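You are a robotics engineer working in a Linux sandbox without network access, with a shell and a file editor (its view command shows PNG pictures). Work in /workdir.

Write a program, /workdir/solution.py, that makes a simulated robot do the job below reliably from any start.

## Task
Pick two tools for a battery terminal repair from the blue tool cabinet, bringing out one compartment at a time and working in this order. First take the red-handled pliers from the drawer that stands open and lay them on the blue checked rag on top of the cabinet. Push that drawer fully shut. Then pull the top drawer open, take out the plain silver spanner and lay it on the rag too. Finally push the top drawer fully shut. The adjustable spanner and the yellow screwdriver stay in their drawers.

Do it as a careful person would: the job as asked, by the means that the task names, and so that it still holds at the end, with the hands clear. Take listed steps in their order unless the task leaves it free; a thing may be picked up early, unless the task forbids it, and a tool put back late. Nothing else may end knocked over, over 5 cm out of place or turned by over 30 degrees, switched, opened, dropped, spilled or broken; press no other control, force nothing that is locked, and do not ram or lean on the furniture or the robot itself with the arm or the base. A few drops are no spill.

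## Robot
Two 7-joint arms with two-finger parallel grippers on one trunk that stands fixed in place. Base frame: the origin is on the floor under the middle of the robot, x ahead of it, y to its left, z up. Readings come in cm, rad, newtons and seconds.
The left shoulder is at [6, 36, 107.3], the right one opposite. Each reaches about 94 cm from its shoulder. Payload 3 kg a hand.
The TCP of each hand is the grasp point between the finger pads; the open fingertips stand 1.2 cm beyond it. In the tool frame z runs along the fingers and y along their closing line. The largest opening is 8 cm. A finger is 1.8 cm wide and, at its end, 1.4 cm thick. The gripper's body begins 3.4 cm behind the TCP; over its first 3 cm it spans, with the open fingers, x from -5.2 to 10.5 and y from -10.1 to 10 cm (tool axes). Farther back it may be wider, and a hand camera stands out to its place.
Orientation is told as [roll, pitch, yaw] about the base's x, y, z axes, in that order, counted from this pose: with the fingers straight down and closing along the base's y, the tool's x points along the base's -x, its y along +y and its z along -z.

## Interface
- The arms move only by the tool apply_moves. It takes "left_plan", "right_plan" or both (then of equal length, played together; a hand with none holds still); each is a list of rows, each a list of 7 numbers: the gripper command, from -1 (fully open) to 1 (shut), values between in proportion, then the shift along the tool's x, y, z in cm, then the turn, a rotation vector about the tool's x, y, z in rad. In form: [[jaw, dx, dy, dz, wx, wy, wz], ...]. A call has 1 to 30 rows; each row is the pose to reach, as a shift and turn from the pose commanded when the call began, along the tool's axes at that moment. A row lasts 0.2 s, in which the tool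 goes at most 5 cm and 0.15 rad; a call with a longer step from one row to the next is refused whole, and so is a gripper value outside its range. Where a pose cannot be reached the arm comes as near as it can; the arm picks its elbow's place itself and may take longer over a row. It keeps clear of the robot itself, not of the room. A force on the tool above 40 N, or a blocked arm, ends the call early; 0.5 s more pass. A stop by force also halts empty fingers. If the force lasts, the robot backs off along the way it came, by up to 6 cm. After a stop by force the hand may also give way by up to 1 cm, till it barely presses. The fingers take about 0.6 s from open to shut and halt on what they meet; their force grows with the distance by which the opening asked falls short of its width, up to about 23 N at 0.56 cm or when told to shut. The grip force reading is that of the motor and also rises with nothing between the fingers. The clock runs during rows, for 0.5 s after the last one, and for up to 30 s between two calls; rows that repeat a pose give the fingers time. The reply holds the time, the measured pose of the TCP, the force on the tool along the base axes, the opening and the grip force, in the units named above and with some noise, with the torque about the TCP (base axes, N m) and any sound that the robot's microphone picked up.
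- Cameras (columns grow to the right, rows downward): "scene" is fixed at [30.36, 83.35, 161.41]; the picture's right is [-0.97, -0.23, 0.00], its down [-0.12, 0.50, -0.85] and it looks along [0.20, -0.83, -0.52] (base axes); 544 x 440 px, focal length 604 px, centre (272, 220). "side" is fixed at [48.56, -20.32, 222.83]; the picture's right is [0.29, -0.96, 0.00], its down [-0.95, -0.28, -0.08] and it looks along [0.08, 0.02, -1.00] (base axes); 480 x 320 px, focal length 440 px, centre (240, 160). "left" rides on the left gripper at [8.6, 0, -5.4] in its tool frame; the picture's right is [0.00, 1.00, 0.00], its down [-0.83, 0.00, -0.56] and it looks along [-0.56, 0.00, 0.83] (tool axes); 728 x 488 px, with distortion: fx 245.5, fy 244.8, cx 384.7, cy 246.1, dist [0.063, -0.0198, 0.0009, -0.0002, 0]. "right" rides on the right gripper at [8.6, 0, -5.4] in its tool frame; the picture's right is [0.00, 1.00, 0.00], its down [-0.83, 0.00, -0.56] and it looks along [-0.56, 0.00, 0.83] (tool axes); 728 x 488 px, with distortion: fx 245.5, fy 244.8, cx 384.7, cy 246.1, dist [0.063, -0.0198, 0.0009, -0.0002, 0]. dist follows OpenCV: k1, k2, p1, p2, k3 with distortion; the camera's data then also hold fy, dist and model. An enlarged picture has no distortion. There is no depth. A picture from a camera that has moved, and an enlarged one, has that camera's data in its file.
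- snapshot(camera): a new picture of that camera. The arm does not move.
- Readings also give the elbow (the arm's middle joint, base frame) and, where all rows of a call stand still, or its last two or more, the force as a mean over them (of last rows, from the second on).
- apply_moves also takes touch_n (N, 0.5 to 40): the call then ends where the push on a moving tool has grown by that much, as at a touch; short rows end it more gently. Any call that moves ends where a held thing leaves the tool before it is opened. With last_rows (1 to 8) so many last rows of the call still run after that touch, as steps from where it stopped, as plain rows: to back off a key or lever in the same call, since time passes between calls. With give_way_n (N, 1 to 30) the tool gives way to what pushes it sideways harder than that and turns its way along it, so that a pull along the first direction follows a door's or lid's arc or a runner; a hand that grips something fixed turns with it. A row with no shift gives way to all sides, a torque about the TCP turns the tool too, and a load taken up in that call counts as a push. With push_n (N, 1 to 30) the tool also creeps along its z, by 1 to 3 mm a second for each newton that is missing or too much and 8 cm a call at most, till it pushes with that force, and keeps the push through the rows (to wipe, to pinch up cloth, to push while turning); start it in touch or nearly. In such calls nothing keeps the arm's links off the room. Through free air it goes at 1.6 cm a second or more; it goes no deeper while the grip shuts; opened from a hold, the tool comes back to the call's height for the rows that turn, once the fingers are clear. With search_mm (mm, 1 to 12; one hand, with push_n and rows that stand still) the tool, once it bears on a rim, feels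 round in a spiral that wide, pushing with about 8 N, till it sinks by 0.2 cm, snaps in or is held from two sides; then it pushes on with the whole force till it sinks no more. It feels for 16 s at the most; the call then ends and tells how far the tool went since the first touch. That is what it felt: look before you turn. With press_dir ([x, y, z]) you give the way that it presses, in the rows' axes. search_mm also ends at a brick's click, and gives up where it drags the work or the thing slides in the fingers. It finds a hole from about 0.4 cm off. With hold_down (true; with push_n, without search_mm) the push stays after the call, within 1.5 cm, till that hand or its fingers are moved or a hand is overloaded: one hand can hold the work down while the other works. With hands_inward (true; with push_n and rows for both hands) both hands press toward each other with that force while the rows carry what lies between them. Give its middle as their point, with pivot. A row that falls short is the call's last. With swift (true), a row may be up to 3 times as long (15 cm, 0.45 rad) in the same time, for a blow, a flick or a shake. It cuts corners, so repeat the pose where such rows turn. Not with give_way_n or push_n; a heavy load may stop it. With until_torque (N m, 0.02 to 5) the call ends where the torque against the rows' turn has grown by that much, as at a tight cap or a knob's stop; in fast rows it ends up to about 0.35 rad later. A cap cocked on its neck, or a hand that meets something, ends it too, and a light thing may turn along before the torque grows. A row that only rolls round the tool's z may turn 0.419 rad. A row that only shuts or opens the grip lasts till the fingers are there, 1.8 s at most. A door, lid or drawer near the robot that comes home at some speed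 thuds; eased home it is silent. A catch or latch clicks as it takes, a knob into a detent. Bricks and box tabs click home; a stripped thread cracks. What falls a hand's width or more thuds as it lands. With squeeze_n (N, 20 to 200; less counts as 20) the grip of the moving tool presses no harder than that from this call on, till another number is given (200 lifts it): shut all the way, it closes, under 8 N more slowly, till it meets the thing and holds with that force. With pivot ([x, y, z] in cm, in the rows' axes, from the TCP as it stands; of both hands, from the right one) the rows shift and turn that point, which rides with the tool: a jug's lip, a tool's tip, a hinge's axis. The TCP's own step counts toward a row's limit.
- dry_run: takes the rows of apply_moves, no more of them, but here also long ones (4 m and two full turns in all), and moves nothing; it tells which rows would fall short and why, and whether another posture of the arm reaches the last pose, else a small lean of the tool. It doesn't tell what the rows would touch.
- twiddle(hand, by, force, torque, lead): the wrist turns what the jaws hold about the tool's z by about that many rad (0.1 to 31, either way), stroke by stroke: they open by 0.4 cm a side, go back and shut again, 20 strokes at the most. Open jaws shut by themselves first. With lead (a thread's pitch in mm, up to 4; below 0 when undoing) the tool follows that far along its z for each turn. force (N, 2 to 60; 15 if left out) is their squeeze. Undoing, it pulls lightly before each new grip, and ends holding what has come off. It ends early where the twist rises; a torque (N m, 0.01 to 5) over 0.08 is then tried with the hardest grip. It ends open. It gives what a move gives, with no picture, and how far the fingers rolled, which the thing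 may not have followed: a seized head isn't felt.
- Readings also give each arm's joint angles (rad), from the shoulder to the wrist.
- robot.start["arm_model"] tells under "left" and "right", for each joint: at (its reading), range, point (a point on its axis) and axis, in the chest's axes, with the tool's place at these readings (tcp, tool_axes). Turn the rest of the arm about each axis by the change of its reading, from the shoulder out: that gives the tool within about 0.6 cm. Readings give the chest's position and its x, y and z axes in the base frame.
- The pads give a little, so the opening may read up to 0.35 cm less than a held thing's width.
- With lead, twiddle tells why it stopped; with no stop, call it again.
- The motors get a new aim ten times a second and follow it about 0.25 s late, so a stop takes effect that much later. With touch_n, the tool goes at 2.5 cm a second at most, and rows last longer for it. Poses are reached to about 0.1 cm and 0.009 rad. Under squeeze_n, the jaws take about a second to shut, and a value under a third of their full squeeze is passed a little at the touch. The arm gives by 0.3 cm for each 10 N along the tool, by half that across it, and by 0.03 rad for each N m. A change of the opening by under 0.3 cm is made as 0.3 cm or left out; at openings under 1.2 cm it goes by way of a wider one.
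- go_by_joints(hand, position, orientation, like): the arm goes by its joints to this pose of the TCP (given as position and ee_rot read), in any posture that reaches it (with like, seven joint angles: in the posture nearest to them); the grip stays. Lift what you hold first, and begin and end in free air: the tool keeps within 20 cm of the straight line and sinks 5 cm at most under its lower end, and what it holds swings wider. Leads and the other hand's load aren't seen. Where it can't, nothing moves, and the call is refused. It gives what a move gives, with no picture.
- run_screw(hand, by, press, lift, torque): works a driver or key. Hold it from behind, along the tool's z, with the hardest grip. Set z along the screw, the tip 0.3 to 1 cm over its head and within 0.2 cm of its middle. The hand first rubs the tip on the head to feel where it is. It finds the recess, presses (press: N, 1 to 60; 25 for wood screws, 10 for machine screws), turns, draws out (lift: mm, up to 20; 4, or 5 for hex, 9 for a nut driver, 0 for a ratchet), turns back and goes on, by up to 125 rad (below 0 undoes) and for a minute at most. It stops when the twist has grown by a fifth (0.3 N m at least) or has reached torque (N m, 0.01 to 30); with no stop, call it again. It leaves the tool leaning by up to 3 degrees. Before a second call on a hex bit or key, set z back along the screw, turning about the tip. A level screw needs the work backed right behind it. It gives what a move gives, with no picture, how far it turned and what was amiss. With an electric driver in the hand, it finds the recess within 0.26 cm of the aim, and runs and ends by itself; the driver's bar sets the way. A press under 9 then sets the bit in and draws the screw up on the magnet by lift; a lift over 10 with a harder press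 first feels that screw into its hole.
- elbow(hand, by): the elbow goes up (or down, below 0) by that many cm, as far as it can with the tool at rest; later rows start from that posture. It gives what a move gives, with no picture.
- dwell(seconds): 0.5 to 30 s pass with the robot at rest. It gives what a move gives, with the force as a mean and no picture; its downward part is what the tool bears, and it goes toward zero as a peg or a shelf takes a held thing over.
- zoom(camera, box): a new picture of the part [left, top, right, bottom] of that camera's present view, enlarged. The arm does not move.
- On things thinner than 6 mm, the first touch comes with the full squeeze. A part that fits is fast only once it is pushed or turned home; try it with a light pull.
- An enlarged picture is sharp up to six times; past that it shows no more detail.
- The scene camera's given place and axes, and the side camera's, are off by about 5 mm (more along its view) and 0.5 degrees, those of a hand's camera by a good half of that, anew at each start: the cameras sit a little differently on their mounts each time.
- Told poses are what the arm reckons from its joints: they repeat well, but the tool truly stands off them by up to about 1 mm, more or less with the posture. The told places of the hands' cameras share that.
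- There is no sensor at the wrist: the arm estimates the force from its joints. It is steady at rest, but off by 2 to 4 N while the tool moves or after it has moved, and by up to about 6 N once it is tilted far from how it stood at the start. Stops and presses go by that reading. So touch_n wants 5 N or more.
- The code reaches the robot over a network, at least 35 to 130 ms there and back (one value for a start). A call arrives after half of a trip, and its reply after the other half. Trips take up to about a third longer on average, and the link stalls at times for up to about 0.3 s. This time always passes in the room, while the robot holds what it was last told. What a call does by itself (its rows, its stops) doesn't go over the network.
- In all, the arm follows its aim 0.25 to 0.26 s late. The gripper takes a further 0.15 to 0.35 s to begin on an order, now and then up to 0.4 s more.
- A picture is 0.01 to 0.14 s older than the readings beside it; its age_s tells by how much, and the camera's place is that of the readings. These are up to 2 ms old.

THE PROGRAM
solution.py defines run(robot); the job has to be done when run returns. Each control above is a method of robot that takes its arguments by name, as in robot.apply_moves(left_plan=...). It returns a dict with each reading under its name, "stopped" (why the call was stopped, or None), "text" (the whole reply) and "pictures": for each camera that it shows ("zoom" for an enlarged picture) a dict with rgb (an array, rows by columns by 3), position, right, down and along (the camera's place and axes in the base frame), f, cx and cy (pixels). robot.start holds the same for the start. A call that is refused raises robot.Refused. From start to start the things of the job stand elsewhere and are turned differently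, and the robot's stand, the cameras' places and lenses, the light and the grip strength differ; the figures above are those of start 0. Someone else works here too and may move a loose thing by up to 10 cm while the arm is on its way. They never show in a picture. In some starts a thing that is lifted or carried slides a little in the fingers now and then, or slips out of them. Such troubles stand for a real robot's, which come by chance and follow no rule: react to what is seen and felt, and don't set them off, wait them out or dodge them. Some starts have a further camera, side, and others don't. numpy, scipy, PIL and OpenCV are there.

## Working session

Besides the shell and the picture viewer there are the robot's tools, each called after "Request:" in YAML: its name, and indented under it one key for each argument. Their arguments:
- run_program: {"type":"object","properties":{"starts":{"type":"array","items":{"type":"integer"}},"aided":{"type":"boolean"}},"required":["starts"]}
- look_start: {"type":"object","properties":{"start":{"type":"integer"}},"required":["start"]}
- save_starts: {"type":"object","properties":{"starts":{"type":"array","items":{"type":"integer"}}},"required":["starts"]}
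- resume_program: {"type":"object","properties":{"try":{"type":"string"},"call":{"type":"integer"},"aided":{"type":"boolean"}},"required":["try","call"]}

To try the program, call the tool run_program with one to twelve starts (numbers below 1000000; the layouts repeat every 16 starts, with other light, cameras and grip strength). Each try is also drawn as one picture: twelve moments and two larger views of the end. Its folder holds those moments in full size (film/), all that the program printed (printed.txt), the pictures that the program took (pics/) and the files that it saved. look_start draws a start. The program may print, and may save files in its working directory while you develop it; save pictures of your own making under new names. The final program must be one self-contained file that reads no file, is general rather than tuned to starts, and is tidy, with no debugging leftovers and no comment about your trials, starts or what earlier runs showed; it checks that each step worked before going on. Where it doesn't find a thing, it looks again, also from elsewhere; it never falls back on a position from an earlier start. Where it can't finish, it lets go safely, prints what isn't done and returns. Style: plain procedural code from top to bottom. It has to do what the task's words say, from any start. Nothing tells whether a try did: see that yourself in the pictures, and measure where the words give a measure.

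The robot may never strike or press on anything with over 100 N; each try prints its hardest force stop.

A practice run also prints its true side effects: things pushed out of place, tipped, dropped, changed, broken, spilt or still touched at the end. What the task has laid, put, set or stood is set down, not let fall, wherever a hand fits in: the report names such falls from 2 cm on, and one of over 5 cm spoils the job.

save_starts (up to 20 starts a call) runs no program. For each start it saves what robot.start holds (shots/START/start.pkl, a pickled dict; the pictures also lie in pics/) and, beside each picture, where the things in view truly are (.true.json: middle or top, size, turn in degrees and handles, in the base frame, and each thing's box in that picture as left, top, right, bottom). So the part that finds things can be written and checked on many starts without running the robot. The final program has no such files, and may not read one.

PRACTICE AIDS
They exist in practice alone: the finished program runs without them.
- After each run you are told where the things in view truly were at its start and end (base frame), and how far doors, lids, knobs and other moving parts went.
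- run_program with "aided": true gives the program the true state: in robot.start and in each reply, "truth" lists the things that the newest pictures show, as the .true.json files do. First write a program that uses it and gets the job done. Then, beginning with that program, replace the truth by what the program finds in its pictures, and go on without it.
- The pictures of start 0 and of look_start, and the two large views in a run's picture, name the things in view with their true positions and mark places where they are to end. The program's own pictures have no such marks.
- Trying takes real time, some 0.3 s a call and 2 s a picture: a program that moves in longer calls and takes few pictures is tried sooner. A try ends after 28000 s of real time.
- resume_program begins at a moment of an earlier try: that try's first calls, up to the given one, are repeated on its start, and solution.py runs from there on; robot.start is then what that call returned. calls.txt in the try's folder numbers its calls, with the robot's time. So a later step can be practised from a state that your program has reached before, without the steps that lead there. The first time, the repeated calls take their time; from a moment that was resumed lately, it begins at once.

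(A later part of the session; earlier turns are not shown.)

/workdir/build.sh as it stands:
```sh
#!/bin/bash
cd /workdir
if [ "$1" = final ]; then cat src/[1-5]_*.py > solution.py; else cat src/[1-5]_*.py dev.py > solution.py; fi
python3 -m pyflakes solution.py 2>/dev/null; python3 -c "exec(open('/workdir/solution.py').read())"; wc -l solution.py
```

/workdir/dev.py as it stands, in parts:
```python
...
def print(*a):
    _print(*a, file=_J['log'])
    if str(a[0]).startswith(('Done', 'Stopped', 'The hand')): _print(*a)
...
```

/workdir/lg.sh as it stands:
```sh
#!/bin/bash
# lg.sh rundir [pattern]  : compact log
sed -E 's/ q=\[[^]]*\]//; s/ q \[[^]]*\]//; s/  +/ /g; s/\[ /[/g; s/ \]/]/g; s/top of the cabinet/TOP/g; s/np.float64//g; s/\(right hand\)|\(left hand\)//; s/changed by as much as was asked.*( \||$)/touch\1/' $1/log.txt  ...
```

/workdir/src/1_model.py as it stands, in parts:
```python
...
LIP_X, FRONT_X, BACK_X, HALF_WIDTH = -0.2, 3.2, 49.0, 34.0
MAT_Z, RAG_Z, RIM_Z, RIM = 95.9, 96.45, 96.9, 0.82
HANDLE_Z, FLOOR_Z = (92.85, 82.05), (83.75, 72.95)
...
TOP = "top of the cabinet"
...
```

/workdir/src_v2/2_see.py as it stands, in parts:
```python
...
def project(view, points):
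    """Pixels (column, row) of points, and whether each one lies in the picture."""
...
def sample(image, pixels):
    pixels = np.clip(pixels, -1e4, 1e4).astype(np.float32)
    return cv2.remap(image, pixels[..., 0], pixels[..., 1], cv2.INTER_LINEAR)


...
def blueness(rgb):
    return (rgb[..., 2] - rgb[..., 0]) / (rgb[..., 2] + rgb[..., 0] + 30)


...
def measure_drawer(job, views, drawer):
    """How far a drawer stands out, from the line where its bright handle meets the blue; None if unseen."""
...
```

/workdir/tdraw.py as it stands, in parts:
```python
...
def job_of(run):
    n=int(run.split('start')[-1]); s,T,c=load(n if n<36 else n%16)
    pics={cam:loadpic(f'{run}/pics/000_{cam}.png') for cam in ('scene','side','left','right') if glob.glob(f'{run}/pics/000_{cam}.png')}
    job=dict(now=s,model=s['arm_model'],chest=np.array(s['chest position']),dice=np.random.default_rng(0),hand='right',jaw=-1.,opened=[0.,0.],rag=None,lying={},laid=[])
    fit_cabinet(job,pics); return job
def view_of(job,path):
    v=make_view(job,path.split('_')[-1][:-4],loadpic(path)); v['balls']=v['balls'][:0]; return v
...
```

```bash
cd /workdir; cat src/5_job.py; cat dev.py
```

```text
# ---------------------------------------------------------------- the steps of the job

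def find_cabinet(job):
    """Fits the cabinet's frame, to new pictures from higher up if the first ones do not serve."""
    pictures = job["now"]["pictures"]
    for _ in range(3):
        if fit_cabinet(job, pictures):
            views = [make_view(job, camera, picture) for camera, picture in pictures.items()]
            note_drawer(job, views, 1)
            find_rag(job, views)
            return
        for job["hand"] in HANDS:
            nudge(job, (0, 0, 4), 2.0)
        pictures = {camera: job["robot"].snapshot(camera=camera)["pictures"][camera] for camera in pictures}
    raise RuntimeError("the cabinet was not found")


def note_drawer(job, views, drawer):
    """Notes how far a drawer stands out. Tells whether its handle was seen."""
    out = measure_drawer(job, views, drawer)
    if out is not None:
        job["opened"][drawer] = out if out > 1.5 else 0.0
    return out is not None


def look(job, where, again):
    """A view into a drawer or onto the top, from another side each time that it is asked again."""
    if where == TOP:
        target, slant = np.array([22, 0, RAG_Z]), 0.45
    else:
        target, slant = np.array([-14, 0, FLOOR_Z[where]]), 0.2
    side = (0, 0.9, -0.9)[again % 3]
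    choice = choose(job, look_options(target + (0, 8 * side, 0), slant, side), FULL_WIDTH)
    if choice is None:
        raise RuntimeError("the hand's camera cannot be brought over the cabinet")
    travel(job, job["hand"], choice["posture"])
    set_jaws(job, FULL_WIDTH)
    return take_view(job, job["hand"])


def look_at_drawer(job, drawer):
    """How far a drawer stands out now."""
    for again in range(3):
        if note_drawer(job, [look(job, 0, again)], drawer):
            return job["opened"][drawer]
    raise RuntimeError(f"the {DRAWER_NAME[drawer]}'s handle was not found")


def search(job, name, places):
    """Looks for a tool in these places in turn, from several sides, till one sighting leaves no doubt.
    Gives where it was best seen, and its place there."""
    best, found = FAIR_FIT, None
    for again, where in product(range(3), places):
        view = look(job, where, again)
        if where == TOP:
            find_rag(job, [view])
        else:
            note_drawer(job, [view], where)
        for beside in [STAYS_IN[where]] if where != TOP else [tool for tool in job["laid"] if tool != name]:
            place, fit = find_tool(job, view, beside, where)
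            if fit > FAIR_FIT:
                job["lying"][beside] = (where, place)
        place, fit = find_tool(job, view, name, where)
        if fit > best:
            best, found = fit, (where, place)
        if best > SURE_FIT:
            break
    if found is None:
        raise RuntimeError(f"the {name} could not be found")
    return found


def push_drawer(job, drawer, target):
    """Moves a drawer with the shut fingertips. Tells whether it came to the target, by their place;
    None if the arm has no way to do it."""
    now, then = list(job["opened"]), list(job["opened"])
    then[drawer] = target
    choice = choose(job, push_options(job, drawer, target), 0, [now] * 3 + [then] * 3)
    if choice is None:
        return None
    job["lying"].pop(STAYS_IN[drawer], None)
    above, near, start, end, off, gone = choice["way"]
    travel(job, job["hand"], choice["posture"])
    set_jaws(job, 0)
    way = np.sign(now[drawer] - target)
    almost = steps_between(start, end, 0.5, 1)[-5:][0]
    arrived = glide(job, [near], touch_n=10) and glide(job, [start], 0.5) and glide(job, [almost], 1.0)
    if arrived and target > 0:
        arrived = glide(job, [end], 0.3, touch_n=25)
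    elif arrived:
        clicked = False
        for force in (12, 22, 32):
            glide(job, [shifted(end, (1.5, 0, 0))], 0.15, touch_n=force)
            arrived = hand_pose(job, job["hand"])[0, 3] > end[0, 3] - SHUT_WITHIN
            clicked = clicked or "click" in job["now"]["text"]
            if arrived and clicked:
                break
    short = end[0, 3] - hand_pose(job, job["hand"])[0, 3]
    job["opened"][drawer] = target if arrived else max(target + short, 0)
    here = hand_pose(job, job["hand"])
    glide(job, [shifted(here, (-4 * way, 0, 0)), shifted(here, gone[:, 3] - end[:, 3])])
    return arrived


def shut_drawer(job, drawer):
    for _ in range(4):
        if push_drawer(job, drawer, 0.0) and look_at_drawer(job, drawer) == 0:
            return
    raise RuntimeError(f"the {DRAWER_NAME[drawer]} does not shut")


def open_top_drawer(job):
    """Pinches the handle, with the lower finger behind its lip, and draws the drawer out."""
    for _ in range(4):
        now = list(job["opened"])
        for target in WIDE_OPEN - np.array([0, 1, 3, 6, 9]):
            choice = choose(job, pull_options(job, target), 7, [now] * 2 + [[target, now[1]]] * 3)
            if choice is not None:
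                break
        else:
            raise RuntimeError("the top drawer's handle is out of reach")
        start = choice["way"][1]
        travel(job, job["hand"], choice["posture"])
        set_jaws(job, 7)
        glide(job, [shifted(start, (-4, 0, 0))])
        if not glide(job, [start], 0.3, touch_n=8):
            nudge(job, (-0.3, 0, 0), 0.3)
        set_jaws(job, 0, give_way_n=4)
        if holds(job):
            if nudge(job, (-2.5, 0, 0), 0.25, give_way_n=8):
                nudge(job, (2.5 + now[0] - target, 0, 0), 1.0, give_way_n=8)
            job["opened"][0] += start[0, 3] - hand_pose(job, job["hand"])[0, 3]
        set_jaws(job, 7, give_way_n=4)
        here = hand_pose(job, job["hand"])
        glide(job, [shifted(here, (-5, 0, 0)), shifted(here, (-5, 0, 10))], 1.0)
        if look_at_drawer(job, 0) > target - 3:
            return
    raise RuntimeError("the top drawer does not open")


def reach_down(job, name, where, place, choice):
    """Brings the open fingers down beside a tool, and looks twice on the way whether it still lies there.
    Gives the stations of the way; None if the tool has moved or the fingers have landed on something."""
    travel(job, job["hand"], choice["posture"])
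    set_jaws(job, choice["opening"])
    for key, pace, leeway in (("ready", 2.0, (2.2, 2.2)), ("near", 0.5, (4, 1.8))):
        if not glide(job, [choice["plan"](place)[key]], pace, touch_n=10):
            return None
        now, fit = find_tool(job, take_view(job, job["hand"]), name, where, place)
        if name == "spanner" and abs(wrap(now[2] - place[2])) > np.pi / 2:
            now[2] += np.pi
        if np.any(abs((outline(name, now) - outline(name, place)) @ yawed(place[2])[:2, :2]) > leeway):
            job["sighted"] = (where, now) if fit > SURE_FIT else None
            return None
        place = now if key == "ready" else place
    way = choice["plan"](place)
    if glide(job, [shifted(way["grasp"], (0, 0, 0.3))], 0.15, touch_n=6):
        glide(job, [shifted(way["grasp"], (0, 0, -1.0))], 0.07, touch_n=6)
    if hand_pose(job, job["hand"])[2, 3] > way["grasp"][2, 3] + 0.45:
        return None
    nudge(job, (0, 0, 0.2 if where == TOP else 0.04), 0.3)
    return way


def slide(job, way, hold):
    """Slides the tool at the fingers along its drawer's floor: pinched, pressed on or just raked."""
    if hold["width"]:
        set_jaws(job, 0)
    nudge(job, (0, 0, -0.2 if hold["above"] else 0.15), 0.1)
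    nudge(job, way["moved"][:, 3] - way["grasp"][:, 3], 0.5, touch_n=20 if hold["above"] else 12)
    set_jaws(job, FULL_WIDTH)
    nudge(job, (0, 0, 3.5), 1.0)


def set_down(job, level):
    """Lowers what is held till it rests, near this height of the TCP, and lets go of it."""
    for force in (6, 10, 14):
        here = hand_pose(job, job["hand"])
        glide(job, [shifted(here, (0, 0, level - 1.0 - here[2, 3]))], 0.2, touch_n=force)
        if hand_pose(job, job["hand"])[2, 3] < level + 0.7:
            break
    nudge(job, (0, 0, 0.1), 0.3)
    set_jaws(job, job["now"][job["hand"] + "_width"] + 1.6)


def carry(job, way, hold):
    """Grips the tool at the fingers, carries it to its place and sets it down; if the way is barred,
    puts it back. Tells whether it got there."""
    set_jaws(job, 0)
    if abs(job["now"][job["hand"] + "_width"] - hold["width"]) > 1.0:
        set_jaws(job, min(hold["width"] + 3, FULL_WIDTH))
        return False
    route = [way[key] for key in ("lifted", "clear", "high", "turned", "over")]
    for k, target in enumerate(route):
        if not glide(job, [target], 2.0 if k else 0.6) or not holds(job):
            set_jaws(job, 0)
            if holds(job):
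                glide(job, route[:max(k, 1)][::-1], 1.0)
                set_down(job, way["grasp"][2, 3])
            return False
    set_down(job, way["laid"][2, 3])
    return glide(job, [way["off"], way["gone"]], 1.0)


def lay_on_rag(job, name, places):
    """Brings a tool from where it is found onto the rag, till it is seen to lie there. A tool that
    cannot be taken near its balance point is first given room: the drawer is widened, or the tool slid."""
    failed = []
    for _ in range(20):
        where, place = job.pop("sighted", None) or search(job, name, places)
        job["lying"].pop(name, None)
        if where == TOP and on_rag(job, outline(name, place)).min() > -2:
            job["lying"][name] = (TOP, place)
            return
        choice = choose_hold(job, carry_options(job, name, where, place), TOOLS[name]["opening"], failed)
        if where != TOP and (choice is None or choice["hold"]["doubt"] > 1):
            if job["opened"][where] < WIDE_OPEN - 2 and push_drawer(job, where, WIDE_OPEN) is not None:
                continue
            choice = choose_hold(job, slide_options(job, name, where, place), FULL_WIDTH, failed) or choice
        if choice is None:
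            continue
        way = reach_down(job, name, where, place, choice)
        if way is not None and "moved" in way:
            slide(job, way, choice["hold"])
        elif way is not None and carry(job, way, choice["hold"]):
            places = sorted(places, key=lambda spot: spot != TOP)
            continue
        else:
            failed.append(choice["hold"])
        withdraw(job)
    raise RuntimeError(f"the {name} could not be laid on the rag")


def let_go(job):
    """Sets down whatever is still held, opens the fingers and takes the hand clear."""
    here = hand_pose(job, job["hand"])
    if holds(job) and here[2, 2] < -0.5:
        glide(job, [shifted(here, (0, 0, FLOOR_Z[1] - here[2, 3]))], 0.4, touch_n=8)
    set_jaws(job, min(job["now"][job["hand"] + "_width"] + 4, 7))
    withdraw(job)


def run(robot):
    start = robot.start
    job = dict(robot=robot, now=start, model=start["arm_model"], chest=np.array(start["chest position"]),
               dice=np.random.default_rng(0), hand=HANDS[0], jaw=-1.0, opened=[0.0, 0.0], rag=None, lying={}, laid=[])
    to_do = ["lay the pliers on the rag", "shut their drawer", "open the top drawer",
             "lay the spanner on the rag", "shut the top drawer", "check the tools on the rag"]
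    try:
        find_cabinet(job)
        job["hand"] = min(HANDS, key=lambda hand: np.linalg.norm(shoulder(job, hand)[:2] - (BACK_X / 2, 0)))
        park(job, other(job["hand"]))
        for again in range(3):
            if job["rag"] is None:
                find_rag(job, [look(job, TOP, again)])
        if job["rag"] is None:
            raise RuntimeError("the rag was not found")

        lay_on_rag(job, "pliers", [1, TOP])
        job["laid"].append("pliers")
        to_do.pop(0)
        shut_drawer(job, 1)
        to_do.pop(0)
        open_top_drawer(job)
        to_do.pop(0)
        lay_on_rag(job, "spanner", [0, TOP])
        job["laid"].append("spanner")
        to_do.pop(0)
        shut_drawer(job, 0)
        to_do.pop(0)
        for name in job["laid"]:
            lay_on_rag(job, name, [TOP])
        print("Done: the pliers and the spanner lie on the rag and both drawers are shut.")
    except (RuntimeError, robot.Refused) as trouble:
        print(f"Stopped, since {trouble}. Not done: {'; '.join(to_do)}.")
        try:
            let_go(job)
        except robot.Refused as refusal:
            print(f"The hand could not be taken clear: {refusal}")


# ---- development logging (not part of the final program)
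np.set_printoptions(precision=2, suppress=True, linewidth=250)
import time as _time
_J = {}
_print = print
def print(*a):
    _print(*a, file=_J['log'])
    if str(a[0]).startswith(('Done', 'Stopped', 'The hand')): _print(*a)
def _truth(r):
    t = r.get("truth")
    if not t: return ""
    t = t["things"] if isinstance(t, dict) else t
    job = _J["job"]; out = []
    for x in t:
        if "now" in x and x["name"].startswith(("top", "second")): out.append("%s=%.2f" % (x["name"][:3], x["now"]))
        elif x["name"] in ("pliers", "spanner", "combination spanner") or "spanner" in x["name"] and "adj" not in x["name"]:
            out.append("%s %s y%.0f t%s" % (x["name"][:4], to_cabinet(job, x["centre"]), x["yaw"] - np.degrees(np.arctan2(job["axes"][1, 0], job["axes"][0, 0])), x.get("tilt")))
    out = [o for o in out if o not in _J.setdefault("said", {}).values()]
    for o in out: _J["said"][o[:3]] = o
    return " | " + "; ".join(out) if out else ""
class _Spy:
    def __init__(s, robot): s.r = robot; s.start = robot.start; s.Refused = robot.Refused; s.n = 0
    def __getattr__(s, name):
        f = getattr(s.r, name)
        def g(**kw):
            s.n += 1
            try: r = f(**kw)
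            except s.Refused as e:
                print("  #%d REFUSED %s %s" % (s.n, name, e)); raise
            job = _J.get("job")
            if "t" in r and job and "axes" in job:
                h = kw.get("hand", job["hand"]); p = hand_pose(dict(job, now=r), h)
                extra = [l for l in r["text"].split("\n") if l.startswith("heard")]
                opts = {k: v for k, v in kw.items() if k in ("touch_n", "give_way_n")}
                rows = kw.get(h + "_plan")
                dq = " dq=%.2f" % abs(np.array(r[h + "_joint angles"]) - kw["like"]).max() if "like" in kw else ""
                print("  #%d %s%s t=%.0f p=%s F=%s w=%.2f g=%.0f q=%s%s %s %s %s%s" % (s.n, name[:2], len(rows) if rows else "", r["t"], p[:, 3], np.round(np.array(r[h + "_ft_force"]) @ job["axes"]), r[h + "_width"], r[h + "_grasp_force"], np.array(r[h + "_joint angles"]), dq, opts or "", extra or "", ("STOP " + r["stopped"].replace("stopped in ","").replace("the force on the tool ","")[:75]) if r["stopped"] else "", _truth(r)))
            else:
                print("  #%d %s %s%s" % (s.n, name, kw, _truth(r) if job and "axes" in job else ""))
            return r
        return g
def _wrap(name, fmt):
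    f = globals()[name]
    def g(job, *a, **k):
        _J["job"] = job; t = _time.process_time()
        if fmt is None: print(name.upper(), [x for x in a if isinstance(x, (str, int, float, list))])
        r = f(job, *a, **k)
        if fmt is not None: print(" ", name, fmt(job, a, r), "(%.1fs)" % (_time.process_time() - t))
        return r
    globals()[name] = g
for _n in ("find_cabinet", "lay_on_rag", "push_drawer", "open_top_drawer", "reach_down", "slide", "carry", "set_down", "withdraw", "look", "park", "let_go"): _wrap(_n, None)
_wrap("fit_cabinet", lambda j, a, r: (r, j["origin"], np.degrees(np.arctan2(j["axes"][1, 0], j["axes"][0, 0]))))
_wrap("find_tool", lambda j, a, r: "%s in %s: %s y%.0f s%.2f fit %.2f" % (a[1], a[2], r[0][:2], np.degrees(wrap(r[0][2])), r[0][3], r[1]))
_wrap("find_rag", lambda j, a, r: (r, j["rag"]))
_wrap("measure_drawer", lambda j, a, r: (a[1], r and round(r, 2)))
_wrap("choose", lambda j, a, c: "NONE" if c is None else "cost %.1f %s goal %s q %s at %s z %s" % (c["cost"], {k: round(float(v), 2) for k, v in (c["plan"].args[-2] if "plan" in c else {}).items()}, c["plan"].args[-1] if "plan" in c else "", c["posture"], c["way"][0][:, 3], c["way"][0][:, 2]))
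_run = run
def run(robot):
    _J['log'] = open('log.txt', 'w', buffering=1)
    _run(_Spy(robot))
```

```bash
cd /workdir; ls runs/011_start134 runs/011_start134/pics | head -60; W=220 ./lg.sh runs/011_start134 | tail -70; cat tdraw.py
```

```text
runs/011_start134:
calls.txt
film
film.png
log.txt
pics
printed.txt
solution.py

runs/011_start134/pics:
000_left.json
000_left.png
000_right.json
000_right.png
000_scene.json
000_scene.png
000_side.json
000_side.png
006_right.json
006_right.png
012_right.json
012_right.png
014_right.json
014_right.png
040_right.json
040_right.png
060_right.json
060_right.png
083_right.json
083_right.png
087_right.json
087_right.png
090_right.json
090_right.png
096_right.json
096_right.png
099_right.json
099_right.png
113_right.json
113_right.png
119_right.json
119_right.png
121_right.json
121_right.png
141_right.json
141_right.png
156_right.json
156_right.png
174_right.json
174_right.png
190_right.json
190_right.png
208_right.json
208_right.png
 #122 go t=306 p=[-25.5 -0. 108.83] F=[1. 0. -0.] w=0.00 g=21 dq=0.03 
 #123 ap6 t=308 p=[-25.5 -0.01 108.83] F=[1. -0. -0.] w=7.99 g=0 
 #124 snapshot {'camera': 'right'}
 measure_drawer (0, 7.07) (0.0s)
PUSH_DRAWER [0, 0.0]
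 choose cost 0.1 {} goal at [-11.36 4. 99.77] z [0.93 -0. -0.36] (0.5s)
 #125 go t=311 p=[-21.45 0.42 106.41] F=[1. 1. -1.] w=7.99 g=0 dq=0.01 
 #126 go t=313 p=[-16.29 1.4 103.52] F=[-2. 3. -1.] w=7.99 g=0 dq=0.02 
 #127 go t=314 p=[-11.32 4.01 99.74] F=[-0. 2. 1.] w=7.99 g=0 dq=0.16 
 #128 ap6 t=317 p=[-11.34 4.01 99.73] F=[-1. 2. 1.] w=0.00 g=21 
 #129 ap6 t=321 p=[-11.45 3.97 90.83] F=[1. 0. 0.] w=0.00 g=21 {'touch_n': 10} 
 #130 ap7 t=323 p=[-8.8 4.01 90.76] F=[-0. 1. 1.] w=0.00 g=21 
 #131 ap7 t=325 p=[-3.68 3.93 90.72] F=[-1. 2. -0.] w=0.00 g=21 
 #132 ap24 t=329 p=[-1.84 4. 90.83] F=[-2. 0. 1.] w=0.00 g=21 {'touch_n': 12} STOP row 17 : touch
 #133 ap12 t=331 p=[-1.84 4.02 90.86] F=[-4. -0. 2.] w=0.00 g=21 {'touch_n': 22} STOP row 8 : touch
 #134 ap12 t=334 p=[-1.84 4.03 90.82] F=[-6. -1. 3.] w=0.00 g=21 {'touch_n': 32} STOP row 11 : touch
 #135 ap9 t=337 p=[-9.71 4.05 98.8] F=[-1. 1. 0.] w=0.00 g=21 
LOOK [0, 0]
 choose cost 0.0 {} goal at [-25.46 -0. 108.86] z [0.53 0. -0.85] (0.2s)
 #136 go t=339 p=[-15.43 1.4 103.73] F=[1. 1. -1.] w=0.00 g=21 dq=0.03 
 #137 go t=341 p=[-21.45 0.52 106.82] F=[0. 1. 0.] w=0.00 g=21 dq=0.02 
 #138 go t=343 p=[-25.46 0.03 108.83] F=[-1. -1. -2.] w=0.00 g=21 dq=0.06 
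 #139 ap6 t=345 p=[-25.46 0.03 108.82] F=[-1. -1. -2.] w=7.99 g=0 
 #140 snapshot {'camera': 'right'}
 measure_drawer (0, 7.06) (0.0s)
PUSH_DRAWER [0, 0.0]
 choose cost 0.2 {} goal at [-11.57 3.2 100.74] z [0.69 -0.21 -0.7] (0.5s)
 #141 go t=348 p=[-19.22 2.04 105.97] F=[1. 1. 1.] w=7.99 g=0 dq=0.02 
 #142 go t=350 p=[-11.56 3.24 100.71] F=[-0. -1. -1.] w=7.99 g=0 dq=0.01 
 #143 ap6 t=352 p=[-11.57 3.24 100.71] F=[0. -1. -1.] w=0.00 g=18 
 #144 ap6 t=357 p=[-11.55 3.11 91.72] F=[-1. 0. 0.] w=0.00 g=18 {'touch_n': 10} 
 #145 ap6 t=359 p=[-9.04 3.19 91.75] F=[-1. 1. 2.] w=0.00 g=18 
 #146 ap7 t=361 p=[-3.89 3.21 91.75] F=[-0. 0. 0.] w=0.00 g=18 
 #147 ap24 t=365 p=[-2.05 3.22 91.8] F=[-1. -1. 0.] w=0.00 g=18 {'touch_n': 12} STOP row 17 : touch
 #148 ap12 t=367 p=[-2.05 3.22 91.83] F=[-5. -2. 1.] w=0.00 g=17 {'touch_n': 22} STOP row 7 : touch
 #149 ap12 t=369 p=[-2.15 2.99 91.87] F=[-1. -0. -0.] w=0.24 g=0 {'touch_n': 32} STOP row 9 : passed its limit at 40 N (the readings are from after t
 #150 ap9 t=372 p=[-10. 3.12 99.81] F=[1. 0. -0.] w=0.00 g=0 
LOOK [0, 0]
 choose cost 0.0 {} goal at [-25.46 -0. 108.86] z [0.53 0. -0.85] (0.2s)
 #151 go t=374 p=[-17.46 1.39 105.7] F=[0. 1. 1.] w=0.00 g=0 dq=0.01 
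 #152 go t=375 p=[-25.5 0.05 108.83] F=[-1. -0. -0.] w=0.00 g=0 dq=0.02 
 #153 ap6 t=378 p=[-25.47 0.05 108.82] F=[-1. -0. -0.] w=7.99 g=0 
 #154 snapshot {'camera': 'right'}
 measure_drawer (0, 7.09) (0.0s)
PUSH_DRAWER [0, 0.0]
 choose cost 0.1 {} goal at [-11.38 4. 99.77] z [0.93 -0. -0.36] (0.5s)
 #155 go t=381 p=[-20.65 0.09 106.37] F=[-0. 1. -0.] w=7.99 g=0 dq=0.01 
 #156 go t=382 p=[-15.63 1.31 103.58] F=[0. 1. 0.] w=7.99 g=0 dq=0.03 
 #157 go t=384 p=[-11.33 4. 99.74] F=[0. 0. -1.] w=7.99 g=0 dq=0.06 
 #158 ap6 t=386 p=[-11.34 3.99 99.75] F=[0. 0. -1.] w=0.00 g=18 
 #159 ap6 t=391 p=[-11.44 4.01 90.81] F=[-1. -1. 0.] w=0.00 g=18 {'touch_n': 10} 
 #160 ap7 t=393 p=[-8.88 3.95 90.72] F=[-1. 1. -1.] w=0.00 g=18 
 #161 ap7 t=395 p=[-3.67 4.01 90.81] F=[-1. -0. 0.] w=0.00 g=18 
 #162 ap24 t=399 p=[-1.85 4. 90.82] F=[-1. -1. 0.] w=0.00 g=18 {'touch_n': 12} STOP row 17 : touch
 #163 ap12 t=401 p=[-1.85 3.99 90.83] F=[-3. -1. 1.] w=0.00 g=17 {'touch_n': 22} STOP row 8 : touch
 #164 ap12 t=404 p=[-1.85 3.99 90.75] F=[-5. -4. 2.] w=0.00 g=17 {'touch_n': 32} STOP row 10 : touch
 #165 ap9 t=406 p=[-9.69 4.06 98.8] F=[0. 0. -0.] w=0.00 g=18 
LOOK [0, 0]
 choose cost 0.0 {} goal at [-25.46 -0. 108.86] z [0.53 0. -0.85] (0.1s)
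 #166 go t=409 p=[-14.99 1.4 103.11] F=[0. -1. -1.] w=0.00 g=18 dq=0.01 
 #167 go t=410 p=[-20.8 0.33 106.23] F=[0. 0. -1.] w=0.00 g=17 dq=0.01 
 #168 go t=412 p=[-25.49 -0.01 108.87] F=[-1. -1. 1.] w=0.00 g=18 dq=0.01 
 #169 ap6 t=414 p=[-25.49 0.01 108.88] F=[-0. -1. 1.] w=7.99 g=0 
 #170 snapshot {'camera': 'right'}
 measure_drawer (0, 7.02) (0.0s)
Stopped, since the top drawer does not shut. Not done: shut the top drawer; check the tools on the rag.
LET_GO []
 #171 ap6 t=417 p=[-25.49 0.01 108.88] F=[-0. -1. 1.] w=6.99 g=0 
WITHDRAW []
 #172 ap5 t=420 p=[-27.61 -0.03 112.19] F=[1. -0. 1.] w=6.99 g=0 {'touch_n': 15} 
import sys, re; from lib import *
exec(''.join(open(f'/workdir/src/{n}').read() for n in ('1_model.py','2_see.py','3_plan.py','4_move.py','5_job.py')))
def job_of(run):
    n=int(run.split('start')[-1]); s,T,c=load(n if n<36 else n%16)
    pics={cam:loadpic(f'{run}/pics/000_{cam}.png') for cam in ('scene','side','left','right') if glob.glob(f'{run}/pics/000_{cam}.png')}
    job=dict(now=s,model=s['arm_model'],chest=np.array(s['chest position']),dice=np.random.default_rng(0),hand='right',jaw=-1.,opened=[0.,0.],rag=None,lying={},laid=[])
    fit_cabinet(job,pics); return job
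def view_of(job,path):
    v=make_view(job,path.split('_')[-1][:-4],loadpic(path)); v['balls']=v['balls'][:0]; return v
if __name__=='__main__':
    job=job_of('runs/006_start13'); v=view_of(job,'runs/006_start13/pics/148_right.png')
    out=np.arange(-1,12,0.3)
    x,y=np.meshgrid(FRONT_X-out,np.linspace(-26,26,27),indexing='ij'); line=np.stack([x,y,np.full(x.shape,HANDLE_Z[0])],-1)
    rgb=sample(v['rgb'],project(v,line)[0])
    for o,r in zip(out,rgb): print(round(o,1),np.median(r,0),np.round(np.median(blueness(r)),2))
```

View /workdir/runs/011_start134/pics/156_right.png

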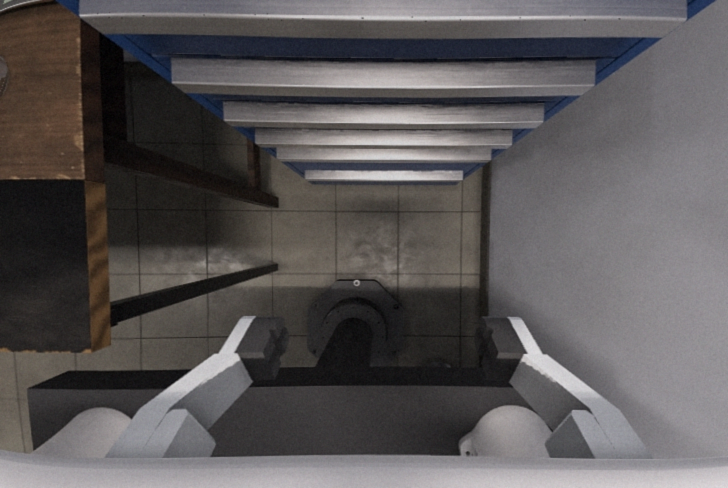

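```bash
cd /workdir; cat > tprof.py <<'E'
from tdraw import *
run,pic,drawer=sys.argv[1],sys.argv[2],int(sys.argv[3])
job=job_of(run); v=view_of(job,f'{run}/pics/{pic}')
print(v['at'])
out=np.arange(-2,14,0.3)
x,y=np.meshgrid(FRONT_X-out,np.linspace(-26,26,27),indexing='ij'); line=np.stack([x,y,np.full(x.shape,HANDLE_Z[drawer])],-1)
rgb=sample(v['rgb'],project(v,line)[0])
for o,r in zip(out,rgb): print(round(o,1),np.median(r,0),np.round(np.median(blueness(r)),2))
print(measure_drawer(job,[v],drawer))
E
python3 tprof.py runs/011_start134 156_right.png 0
```

```text
[-20.85  -0.19 118.2 ]
-2.0 [0. 0. 0.] 0.0
-1.7 [0. 0. 0.] 0.0
-1.4 [0. 0. 0.] 0.0
-1.1 [0. 0. 0.] 0.0
-0.8 [0. 0. 0.] 0.0
-0.5 [0. 0. 0.] 0.0
-0.2 [0. 0. 0.] 0.0
0.1 [0. 0. 0.] 0.0
0.4 [0. 0. 0.] 0.0
0.7 [0. 0. 0.] 0.0
1.0 [0. 0. 0.] 0.0
1.3 [7.12 7.12 7.79] 0.0
1.6 [122.12 120.32 125.71] 0.02
1.9 [130.56 127.81 134.88] 0.02
2.2 [130.22 125.44 133.11] 0.02
2.5 [127.56 124.85 133.52] 0.02
2.8 [171.35 167.38 168.88] -0.0
3.1 [133.97 130.4  129.7 ] -0.02
3.4 [86.81 80.14 77.71] -0.04
3.7 [84.62 79.7  78.69] -0.04
4.0 [83.52 79.33 76.26] -0.03
4.3 [84.88 79.78 76.62] -0.03
4.6 [81.27 75.58 75.5 ] -0.02
4.9 [30.45 34.44 46.88] 0.15
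5.2 [31.25 36.34 52.22] 0.19
5.5 [31.83 36.94 52.45] 0.18
5.8 [32.44 37.88 53.25] 0.18
6.1 [32.04 38.09 52.21] 0.17
6.4 [34.56 38.8  52.81] 0.13
6.7 [16.81 18.03 25.58] 0.14
7.0 [64.01 61.38 65.79] 0.01
7.3 [95.91 91.89 94.61] -0.0
7.6 [105.05 101.97 104.31] -0.01
7.9 [110.54 108.37 110.6 ] -0.01
8.2 [119.   114.66 115.63] -0.01
8.5 [112.66 109.07 110.32] -0.01
8.8 [115.33 110.5  114.33] -0.02
9.1 [130.78 127.   127.41] -0.01
9.4 [96.64 91.48 91.41] -0.02
9.7 [84.53 79.97 76.57] -0.04
10.0 [88.81 82.62 79.9 ] -0.03
10.3 [34.73 35.59 43.06] 0.06
10.6 [30.75 32.71 42.4 ] 0.09
10.9 [46.08 44.5  52.03] 0.01
11.2 [78.09 74.03 75.41] -0.01
11.5 [101.96  98.46  98.62] -0.02
11.8 [109.14 103.79 105.79] -0.02
12.1 [109.62 106.41 108.55] -0.02
12.4 [109.34 104.2  107.23] -0.02
12.7 [109.06 105.15 103.29] -0.02
13.0 [88.19 84.37 80.91] -0.04
13.3 [61.13 56.94 60.2 ] -0.02
13.6 [90.5  86.03 85.97] -0.02
13.9 [97.51 94.8  98.1 ] -0.02
6.828610685809103
```

```bash
cd /workdir; for r in runs/009_start1{00,01,02,03,04,05,06,07,08,09,10,11}; do echo == $r; grep -E "touch_n': (12|22|32)}" $r/log.txt | sed -E 's/q=\[[^]]*\]//' | cut -c1-200; done
```

```text
== runs/009_start100
  #29 ap14 t=76 p=[-15.42   3.63  74.39] F=[ 0.  1. -0.] w=2.43 g=42  {'touch_n': 12}   | plie [-18.91   7.45  73.7 ] y-57 t1
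  #122 ap26 t=350 p=[-2.    3.09 80.33] F=[ 3. -2.  0.] w=0.00 g=33  {'touch_n': 12} ['heard: click'] STOP row 18 (right hand): changed by as much as was asked; the commanded pose no | sec=-0.00
  #163 ap21 t=441 p=[-11.66 -14.79  85.27] F=[ 2. -2. -2.] w=7.97 g=0  {'touch_n': 12}   | span [-12.55 -13.74  84.1 ] y-166 t1
  #220 ap25 t=587 p=[-1.74 12.02 91.7 ] F=[ 3. -0.  1.] w=0.00 g=33  {'touch_n': 12} ['heard: click'] STOP row 17 (right hand): changed by as much as was asked; the commanded pose no | top=-0.00
== runs/009_start101
  #46 ap26 t=133 p=[-1.74 12.01 80.42] F=[-0. -1. -1.] w=0.00 g=24  {'touch_n': 12} ['heard: click'] STOP row 18 (right hand): changed by as much as was asked; the commanded pose no | sec=-0.00
  #110 ap24 t=283 p=[-1.78 12.05 91.74] F=[-1. -1. -1.] w=0.00 g=25  {'touch_n': 12} ['heard: click'] STOP row 17 (right hand): changed by as much as was asked; the commanded pose no | top=-0.00
== runs/009_start102
  #48 ap24 t=157 p=[-1.74 12.09 80.37] F=[-3.  1.  0.] w=0.00 g=17  {'touch_n': 12} ['heard: click'] STOP row 16 (right hand): changed by as much as was asked; the commanded pose no | sec=-0.00
  #89 ap8 t=247 p=[-6.01 -5.22 85.25] F=[-1.  1. -1.] w=7.96 g=0  {'touch_n': 12}   | span [-7.47 -5.22 84.1 ] y95 t1
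  #127 ap24 t=355 p=[-1.76 11.99 91.75] F=[-2.  1. -0.] w=0.00 g=20  {'touch_n': 12} ['heard: click'] STOP row 17 (right hand): changed by as much as was asked; the commanded pose no | top=-0.00
== runs/009_start103
  #67 ap25 t=190 p=[-1.6  12.13 80.47] F=[ 0.  0. -1.] w=0.00 g=35  {'touch_n': 12} ['heard: click'] STOP row 18 (right hand): changed by as much as was asked; the commanded pose no | sec=-0.00
  #122 ap21 t=313 p=[-17.46  -5.99  85.37] F=[1. 1. 2.] w=8.00 g=0  {'touch_n': 12}   | top=37.00; span [-16.35  -5.19  84.1 ] y97 t1
  #161 ap25 t=416 p=[-1.66 11.96 91.88] F=[ 0. -1. -0.] w=0.00 g=35  {'touch_n': 12} ['heard: click'] STOP row 19 (right hand): changed by as much as was asked; the commanded pose no | top=-0.00
== runs/009_start104
  #39 ap24 t=110 p=[-1.71 12.02 80.49] F=[-2. -0.  0.] w=0.00 g=32  {'touch_n': 12} ['heard: click'] STOP row 17 (right hand): changed by as much as was asked; the commanded pose no | sec=-0.00
  #104 ap24 t=266 p=[-1.75 12.   91.84] F=[-3.  1.  1.] w=0.00 g=29  {'touch_n': 12} ['heard: click'] STOP row 17 (right hand): changed by as much as was asked; the commanded pose no | top=-0.00
== runs/009_start105
  #28 ap13 t=76 p=[-16.04   8.19  74.66] F=[-1.  0. -3.] w=5.44 g=25  {'touch_n': 12}   | plie [-19.14  13.88  73.7 ] y125 t0
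  #70 ap26 t=195 p=[-1.39 20.02 80.44] F=[ 0.  2. -2.] w=0.00 g=19  {'touch_n': 12} ['heard: click'] STOP row 21 (right hand): changed by as much as was asked; the commanded pose no | sec=-0.00
  #114 ap13 t=287 p=[-16.07 -10.18  85.55] F=[-0.  3. -1.] w=1.24 g=24  {'touch_n': 12}   | span [-17.09 -11.92  84.2 ] y-123 t1
  #154 ap24 t=393 p=[-1.46 12.05 91.79] F=[-0.  4. -3.] w=0.00 g=18  {'touch_n': 12} ['heard: click'] STOP row 18 (right hand): changed by as much as was asked; the commanded pose no | top=-0.00
== runs/009_start106
  #35 ap25 t=104 p=[-1.64  3.9  80.41] F=[-1.  1. -1.] w=0.00 g=24  {'touch_n': 12} ['heard: click'] STOP row 17 (right hand): changed by as much as was asked; the commanded pose no | sec=-0.00
  #99 ap24 t=255 p=[-1.68 11.96 91.79] F=[ 0.  1. -1.] w=0.00 g=23  {'touch_n': 12} ['heard: click'] STOP row 17 (right hand): changed by as much as was asked; the commanded pose no | top=-0.00
== runs/009_start107
  #37 ap24 t=106 p=[-1.66 12.06 80.33] F=[1. 3. 2.] w=0.00 g=29  {'touch_n': 12} ['heard: click'] STOP row 18 (right hand): changed by as much as was asked; the commanded pose no | sec=-0.00
  #119 ap24 t=303 p=[-1.67 11.99 91.88] F=[2. 1. 1.] w=0.00 g=19  {'touch_n': 12} ['heard: click'] STOP row 17 (right hand): changed by as much as was asked; the commanded pose no | top=-0.00
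== runs/009_start108
  #74 ap25 t=204 p=[-1.32 11.97 80.35] F=[-1.  0.  0.] w=0.00 g=24  {'touch_n': 12} ['heard: click'] STOP row 20 (right hand): changed by as much as was asked; the commanded pose no | sec=-0.00
  #115 ap15 t=290 p=[ -9.3  -16.56  85.26] F=[ 1. -1.  1.] w=7.99 g=0  {'touch_n': 12}   | span [-10.95 -16.26  84.1 ] y95 t1
  #207 ap25 t=490 p=[-1.66 11.08 91.72] F=[-1. -2.  1.] w=0.00 g=25  {'touch_n': 12} ['heard: click'] STOP row 19 (right hand): changed by as much as was asked; the commanded pose no | top=-0.00
== runs/009_start109
  #51 ap25 t=136 p=[-1.96 12.05 80.32] F=[-1. -1.  2.] w=0.00 g=30  {'touch_n': 12} ['heard: click'] STOP row 16 (right hand): changed by as much as was asked; the commanded pose no | sec=-0.00
  #112 ap24 t=283 p=[-1.97 11.88 91.81] F=[-2. -1.  1.] w=0.00 g=32  {'touch_n': 12} ['heard: click'] STOP row 15 (right hand): changed by as much as was asked; the commanded pose no | top=-0.00
== runs/009_start110
  #28 ap14 t=78 p=[-13.73  13.4   74.34] F=[-1.  1. -0.] w=2.38 g=36  {'touch_n': 12}   | plie [-16.19   8.92  73.8 ] y53 t2
  #66 ap25 t=195 p=[ -1.67 -11.24  80.36] F=[-4.  6.  2.] w=0.00 g=28  {'touch_n': 12} ['heard: click'] STOP row 20 (left hand): changed by as much as was asked; the commanded pose now | sec=-0.00
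  #123 ap25 t=341 p=[-1.74 -3.66 90.79] F=[-3.  5.  2.] w=0.00 g=27  {'touch_n': 12} ['heard: click'] STOP row 19 (left hand): changed by as much as was asked; the commanded pose now | top=-0.00
== runs/009_start111
  #27 ap24 t=76 p=[-17.44  13.35  74.3 ] F=[ 2.  1. -3.] w=4.84 g=27  {'touch_n': 12}   | plie [-18.27  12.94  73.7 ] y-32 t1
  #68 ap26 t=193 p=[-1.75 20.08 80.38] F=[ 3.  1. -0.] w=0.00 g=17  {'touch_n': 12} ['heard: click'] STOP row 18 (right hand): changed by as much as was asked; the commanded pose no | sec=-0.00
  #113 ap29 t=288 p=[-16.68  -9.16  85.18] F=[ 1.  1. -1.] w=2.88 g=27  {'touch_n': 12}   | span [-10.59 -12.4   84.1 ] y152 t0
  #157 ap25 t=396 p=[-1.79 12.02 91.78] F=[4. 0. 1.] w=0.00 g=20  {'touch_n': 12} ['heard: click'] STOP row 17 (right hand): changed by as much as was asked; the commanded pose no | top=-0.00
```

```bash
cd /workdir; grep -h "measure_drawer" runs/009_*/log.txt runs/010_*/log.txt | awk '{print $2,$3}' | sort | uniq -c | sort -k2,2 -k3,3n | head -120 | column -c 200
```

```text
bash: column: command not found
```

```bash
cd /workdir; python3 - <<'E'
p='src/5_job.py'; s=open(p).read()
s=s.replace('''    """A view into a drawer or onto the top, from another side each time that it is asked again."""
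    if where == TOP:
        target, slant = np.array([22, 0, RAG_Z]), 0.45
    else:
        target, slant = np.array([-14, 0, FLOOR_Z[where]]), 0.2
''','''    """A view onto the top, into an open drawer or at a shut one's front, from another side each time
    that it is asked again."""
    if where == TOP:
        target, slant = np.array([22, 0, RAG_Z]), 0.45
    else:
        out = job["opened"][where]
        target, slant = np.array([FRONT_X - 0.46 * out, 0, FLOOR_Z[where]]), np.interp(out, (0, 20), (0.6, 0.2))
''')
s=s.replace("for force in (12, 22, 32):","for force in (12, 20, 28):")
open(p,'w').write(s)
E
grep -h "measure_drawer" runs/009_*/log.txt runs/010_*/log.txt | awk '{print $2,$3}' | sort | uniq -c | sort -k2,2 -k3,3n | awk '{printf "%s%s x%s  ", $2,$3,$1}'; cat sm.sh lg.sh
```

```text
(0,0.0) x15  (0,None) x69  (0,0.01) x1  (0,0.26) x1  (0,0.29) x1  (0,0.35) x1  (0,36.2) x1  (0,36.37) x1  (0,36.39) x1  (0,36.42) x2  (0,36.44) x1  (0,36.46) x1  (0,36.47) x1  (0,36.49) x1  (0,36.52) x4  (0,36.53) x1  (0,36.54) x2  (0,36.56) x1  (0,36.6) x1  (0,36.66) x1  (0,36.67) x2  (0,36.72) x1  (0,36.8) x1  (0,36.81) x2  (0,36.83) x1  (0,36.85) x2  (0,36.89) x1  (0,36.92) x1  (0,36.93) x1  (0,37.1) x1  (0,37.19) x1  (1,0.0) x10  (1,None) x33  (1,0.01) x1  (1,0.03) x2  (1,0.04) x1  (1,0.05) x1  (1,0.06) x1  (1,0.08) x1  (1,0.11) x1  (1,0.12) x1  (1,0.23) x1  (1,29.36) x1  (1,29.42) x1  (1,29.45) x1  (1,29.46) x1  (1,29.48) x1  (1,29.49) x1  (1,29.5) x2  (1,29.51) x1  (1,29.52) x3  (1,29.54) x2  (1,29.57) x3  (1,29.58) x3  (1,29.6) x3  (1,29.61) x1  (1,29.64) x1  (1,29.68) x1  (1,29.74) x1  (1,29.76) x1  (1,29.81) x1  (1,29.84) x2  (1,29.88) x2  (1,29.9) x1  (1,29.93) x2  (1,29.95) x1  (1,29.96) x2  (1,29.97) x2  (1,29.99) x1  (1,30.0) x1  (1,30.03) x2  (1,30.04) x1  (1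,30.17) x1  (1,35.69) x1  (1,36.82) x1  (1,36.93) x1  (1,37.3) x1  #!/bin/bash
# sm.sh rundir : summary of the decisions
W=210 ./lg.sh $1 'find_tool (pli|spa)|^(SLI|CAR|WITH|PUSH|OPEN|Done|Stop)|plie \[|span \[|u.: |NONE|REFUSED|STOP.*(left|above|block)' | sed -E '/STOP.*(left|above|block)/!s/F=.*\|/|/; s/.(width|doubt).: [0-9.]+, //g; s/ at \[.*//; s/\([0-9.]+s\)//; s/find_tool //; s/ s0.00//' | awk '!/^ #/ || !/t[012]$/ || /snapshot|#1 |STOP/' | awk '/in TOP/{printf "%s;", $0; next} {print}' | sed -E 's/(pliers|spanner) in TOP: \[[^]]*\] y-?[0-9]+ fit/\1T/g'
#!/bin/bash
# lg.sh rundir [pattern]  : compact log
sed -E 's/ q=\[[^]]*\]//; s/ q \[[^]]*\]//; s/  +/ /g; s/\[ /[/g; s/ \]/]/g; s/top of the cabinet/TOP/g; s/np.float64//g; s/\(right hand\)|\(left hand\)//; s/changed by as much as was asked.*( \||$)/touch\1/' $1/log.txt | cut -c1-${W:-200} | grep -E "${2:-.}"
```

```bash
cd /workdir; for r in runs/009_start10{0,1,2} runs/010_start11{2,3}; do echo $r; W=150 ./lg.sh $r 'measure_dr|^LOOK|^PUSH|^OPEN' | tr '\n' ';'; echo; done
```

```text
runs/009_start100
 measure_drawer (1, 29.95) (0.1s);LOOK [1, 0]; measure_drawer (1, 29.58) (0.0s);PUSH_DRAWER [1, 37.1];LOOK [1, 0]; measure_drawer (1, None) (0.0s);LOOK [1, 0]; measure_drawer (1, None) (0.0s);LOOK [1, 0]; measure_drawer (1, None) (0.0s);LOOK [1, 0]; measure_drawer (1, None) (0.0s);LOOK [1, 0]; measure_drawer (1, None) (0.0s);LOOK ['TOP', 0];PUSH_DRAWER [1, 0.0];LOOK [0, 0]; measure_drawer (1, 0.08) (0.0s);OPEN_TOP_DRAWER [];LOOK [0, 0]; measure_drawer (0, None) (0.0s);LOOK [0, 1]; measure_drawer (0, 36.67) (0.0s);LOOK [0, 0]; measure_drawer (0, None) (0.0s);LOOK [0, 0]; measure_drawer (0, 36.85) (0.0s);LOOK [0, 0]; measure_drawer (0, None) (0.0s);LOOK ['TOP', 0];PUSH_DRAWER [0, 0.0];LOOK [0, 0]; measure_drawer (0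, 0.0) (0.0s);LOOK ['TOP', 0];LOOK ['TOP', 0];
runs/009_start101
 measure_drawer (1, 29.88) (0.1s);LOOK [1, 0]; measure_drawer (1, None) (0.0s);PUSH_DRAWER [1, 37.1];LOOK [1, 0]; measure_drawer (1, None) (0.0s);LOOK ['TOP', 0];PUSH_DRAWER [1, 0.0];LOOK [0, 0]; measure_drawer (1, 0.06) (0.0s);OPEN_TOP_DRAWER [];LOOK [0, 0]; measure_drawer (0, None) (0.0s);LOOK [0, 1]; measure_drawer (0, 36.53) (0.0s);LOOK [0, 0]; measure_drawer (0, None) (0.0s);LOOK ['TOP', 0];PUSH_DRAWER [0, 0.0];LOOK [0, 0]; measure_drawer (0, 0.0) (0.0s);LOOK ['TOP', 0];LOOK ['TOP', 0];
runs/009_start102
 measure_drawer (1, 30.04) (0.1s);LOOK [1, 0]; measure_drawer (1, 29.64) (0.0s);LOOK ['TOP', 0];PUSH_DRAWER [1, 0.0];LOOK [0, 0]; measure_drawer (1, 0.0) (0.0s);OPEN_TOP_DRAWER [];LOOK [0, 0]; measure_drawer (0, None) (0.0s);LOOK [0, 1]; measure_drawer (0, 36.67) (0.0s);LOOK [0, 0]; measure_drawer (0, None) (0.0s);LOOK [0, 0]; measure_drawer (0, None) (0.0s);LOOK ['TOP', 0];PUSH_DRAWER [0, 0.0];LOOK [0, 0]; measure_drawer (0, 0.0) (0.0s);LOOK ['TOP', 0];LOOK ['TOP', 0];
runs/010_start112
 measure_drawer (1, 29.84) (0.1s);LOOK [1, 0]; measure_drawer (1, 29.48) (0.0s);LOOK [1, 0]; measure_drawer (1, 29.49) (0.0s);LOOK ['TOP', 0];LOOK [1, 0]; measure_drawer (1, 29.42) (0.0s);LOOK ['TOP', 0];LOOK ['TOP', 0];PUSH_DRAWER [1, 0.0];LOOK [0, 0]; measure_drawer (1, 0.11) (0.0s);OPEN_TOP_DRAWER [];LOOK [0, 0]; measure_drawer (0, None) (0.0s);LOOK [0, 1]; measure_drawer (0, 36.56) (0.0s);LOOK [0, 0]; measure_drawer (0, None) (0.0s);LOOK [0, 0]; measure_drawer (0, None) (0.0s);LOOK ['TOP', 0];LOOK ['TOP', 0];PUSH_DRAWER [0, 0.0];LOOK [0, 0]; measure_drawer (0, 0.0) (0.0s);LOOK ['TOP', 0];LOOK ['TOP', 0];
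runs/010_start113
 measure_drawer (1, 29.96) (0.1s);LOOK [1, 0]; measure_drawer (1, 29.36) (0.0s);PUSH_DRAWER [1, 37.1];LOOK [1, 0]; measure_drawer (1, None) (0.0s);LOOK [1, 0]; measure_drawer (1, 36.82) (0.0s);LOOK ['TOP', 0];LOOK ['TOP', 0];PUSH_DRAWER [1, 0.0];LOOK [0, 0]; measure_drawer (1, 0.0) (0.0s);OPEN_TOP_DRAWER [];LOOK [0, 0]; measure_drawer (0, None) (0.0s);LOOK [0, 1]; measure_drawer (0, 36.8) (0.0s);LOOK [0, 0]; measure_drawer (0, None) (0.0s);LOOK [0, 0]; measure_drawer (0, 36.83) (0.0s);LOOK [0, 0]; measure_drawer (0, None) (0.0s);LOOK ['TOP', 0];LOOK ['TOP', 0];PUSH_DRAWER [0, 0.0];LOOK [0, 0]; measure_drawer (0, 0.0) (0.0s);LOOK ['TOP', 0];LOOK ['TOP', 0];
```

```bash
cd /workdir; ./build.sh
```

```text
1278 solution.py
```

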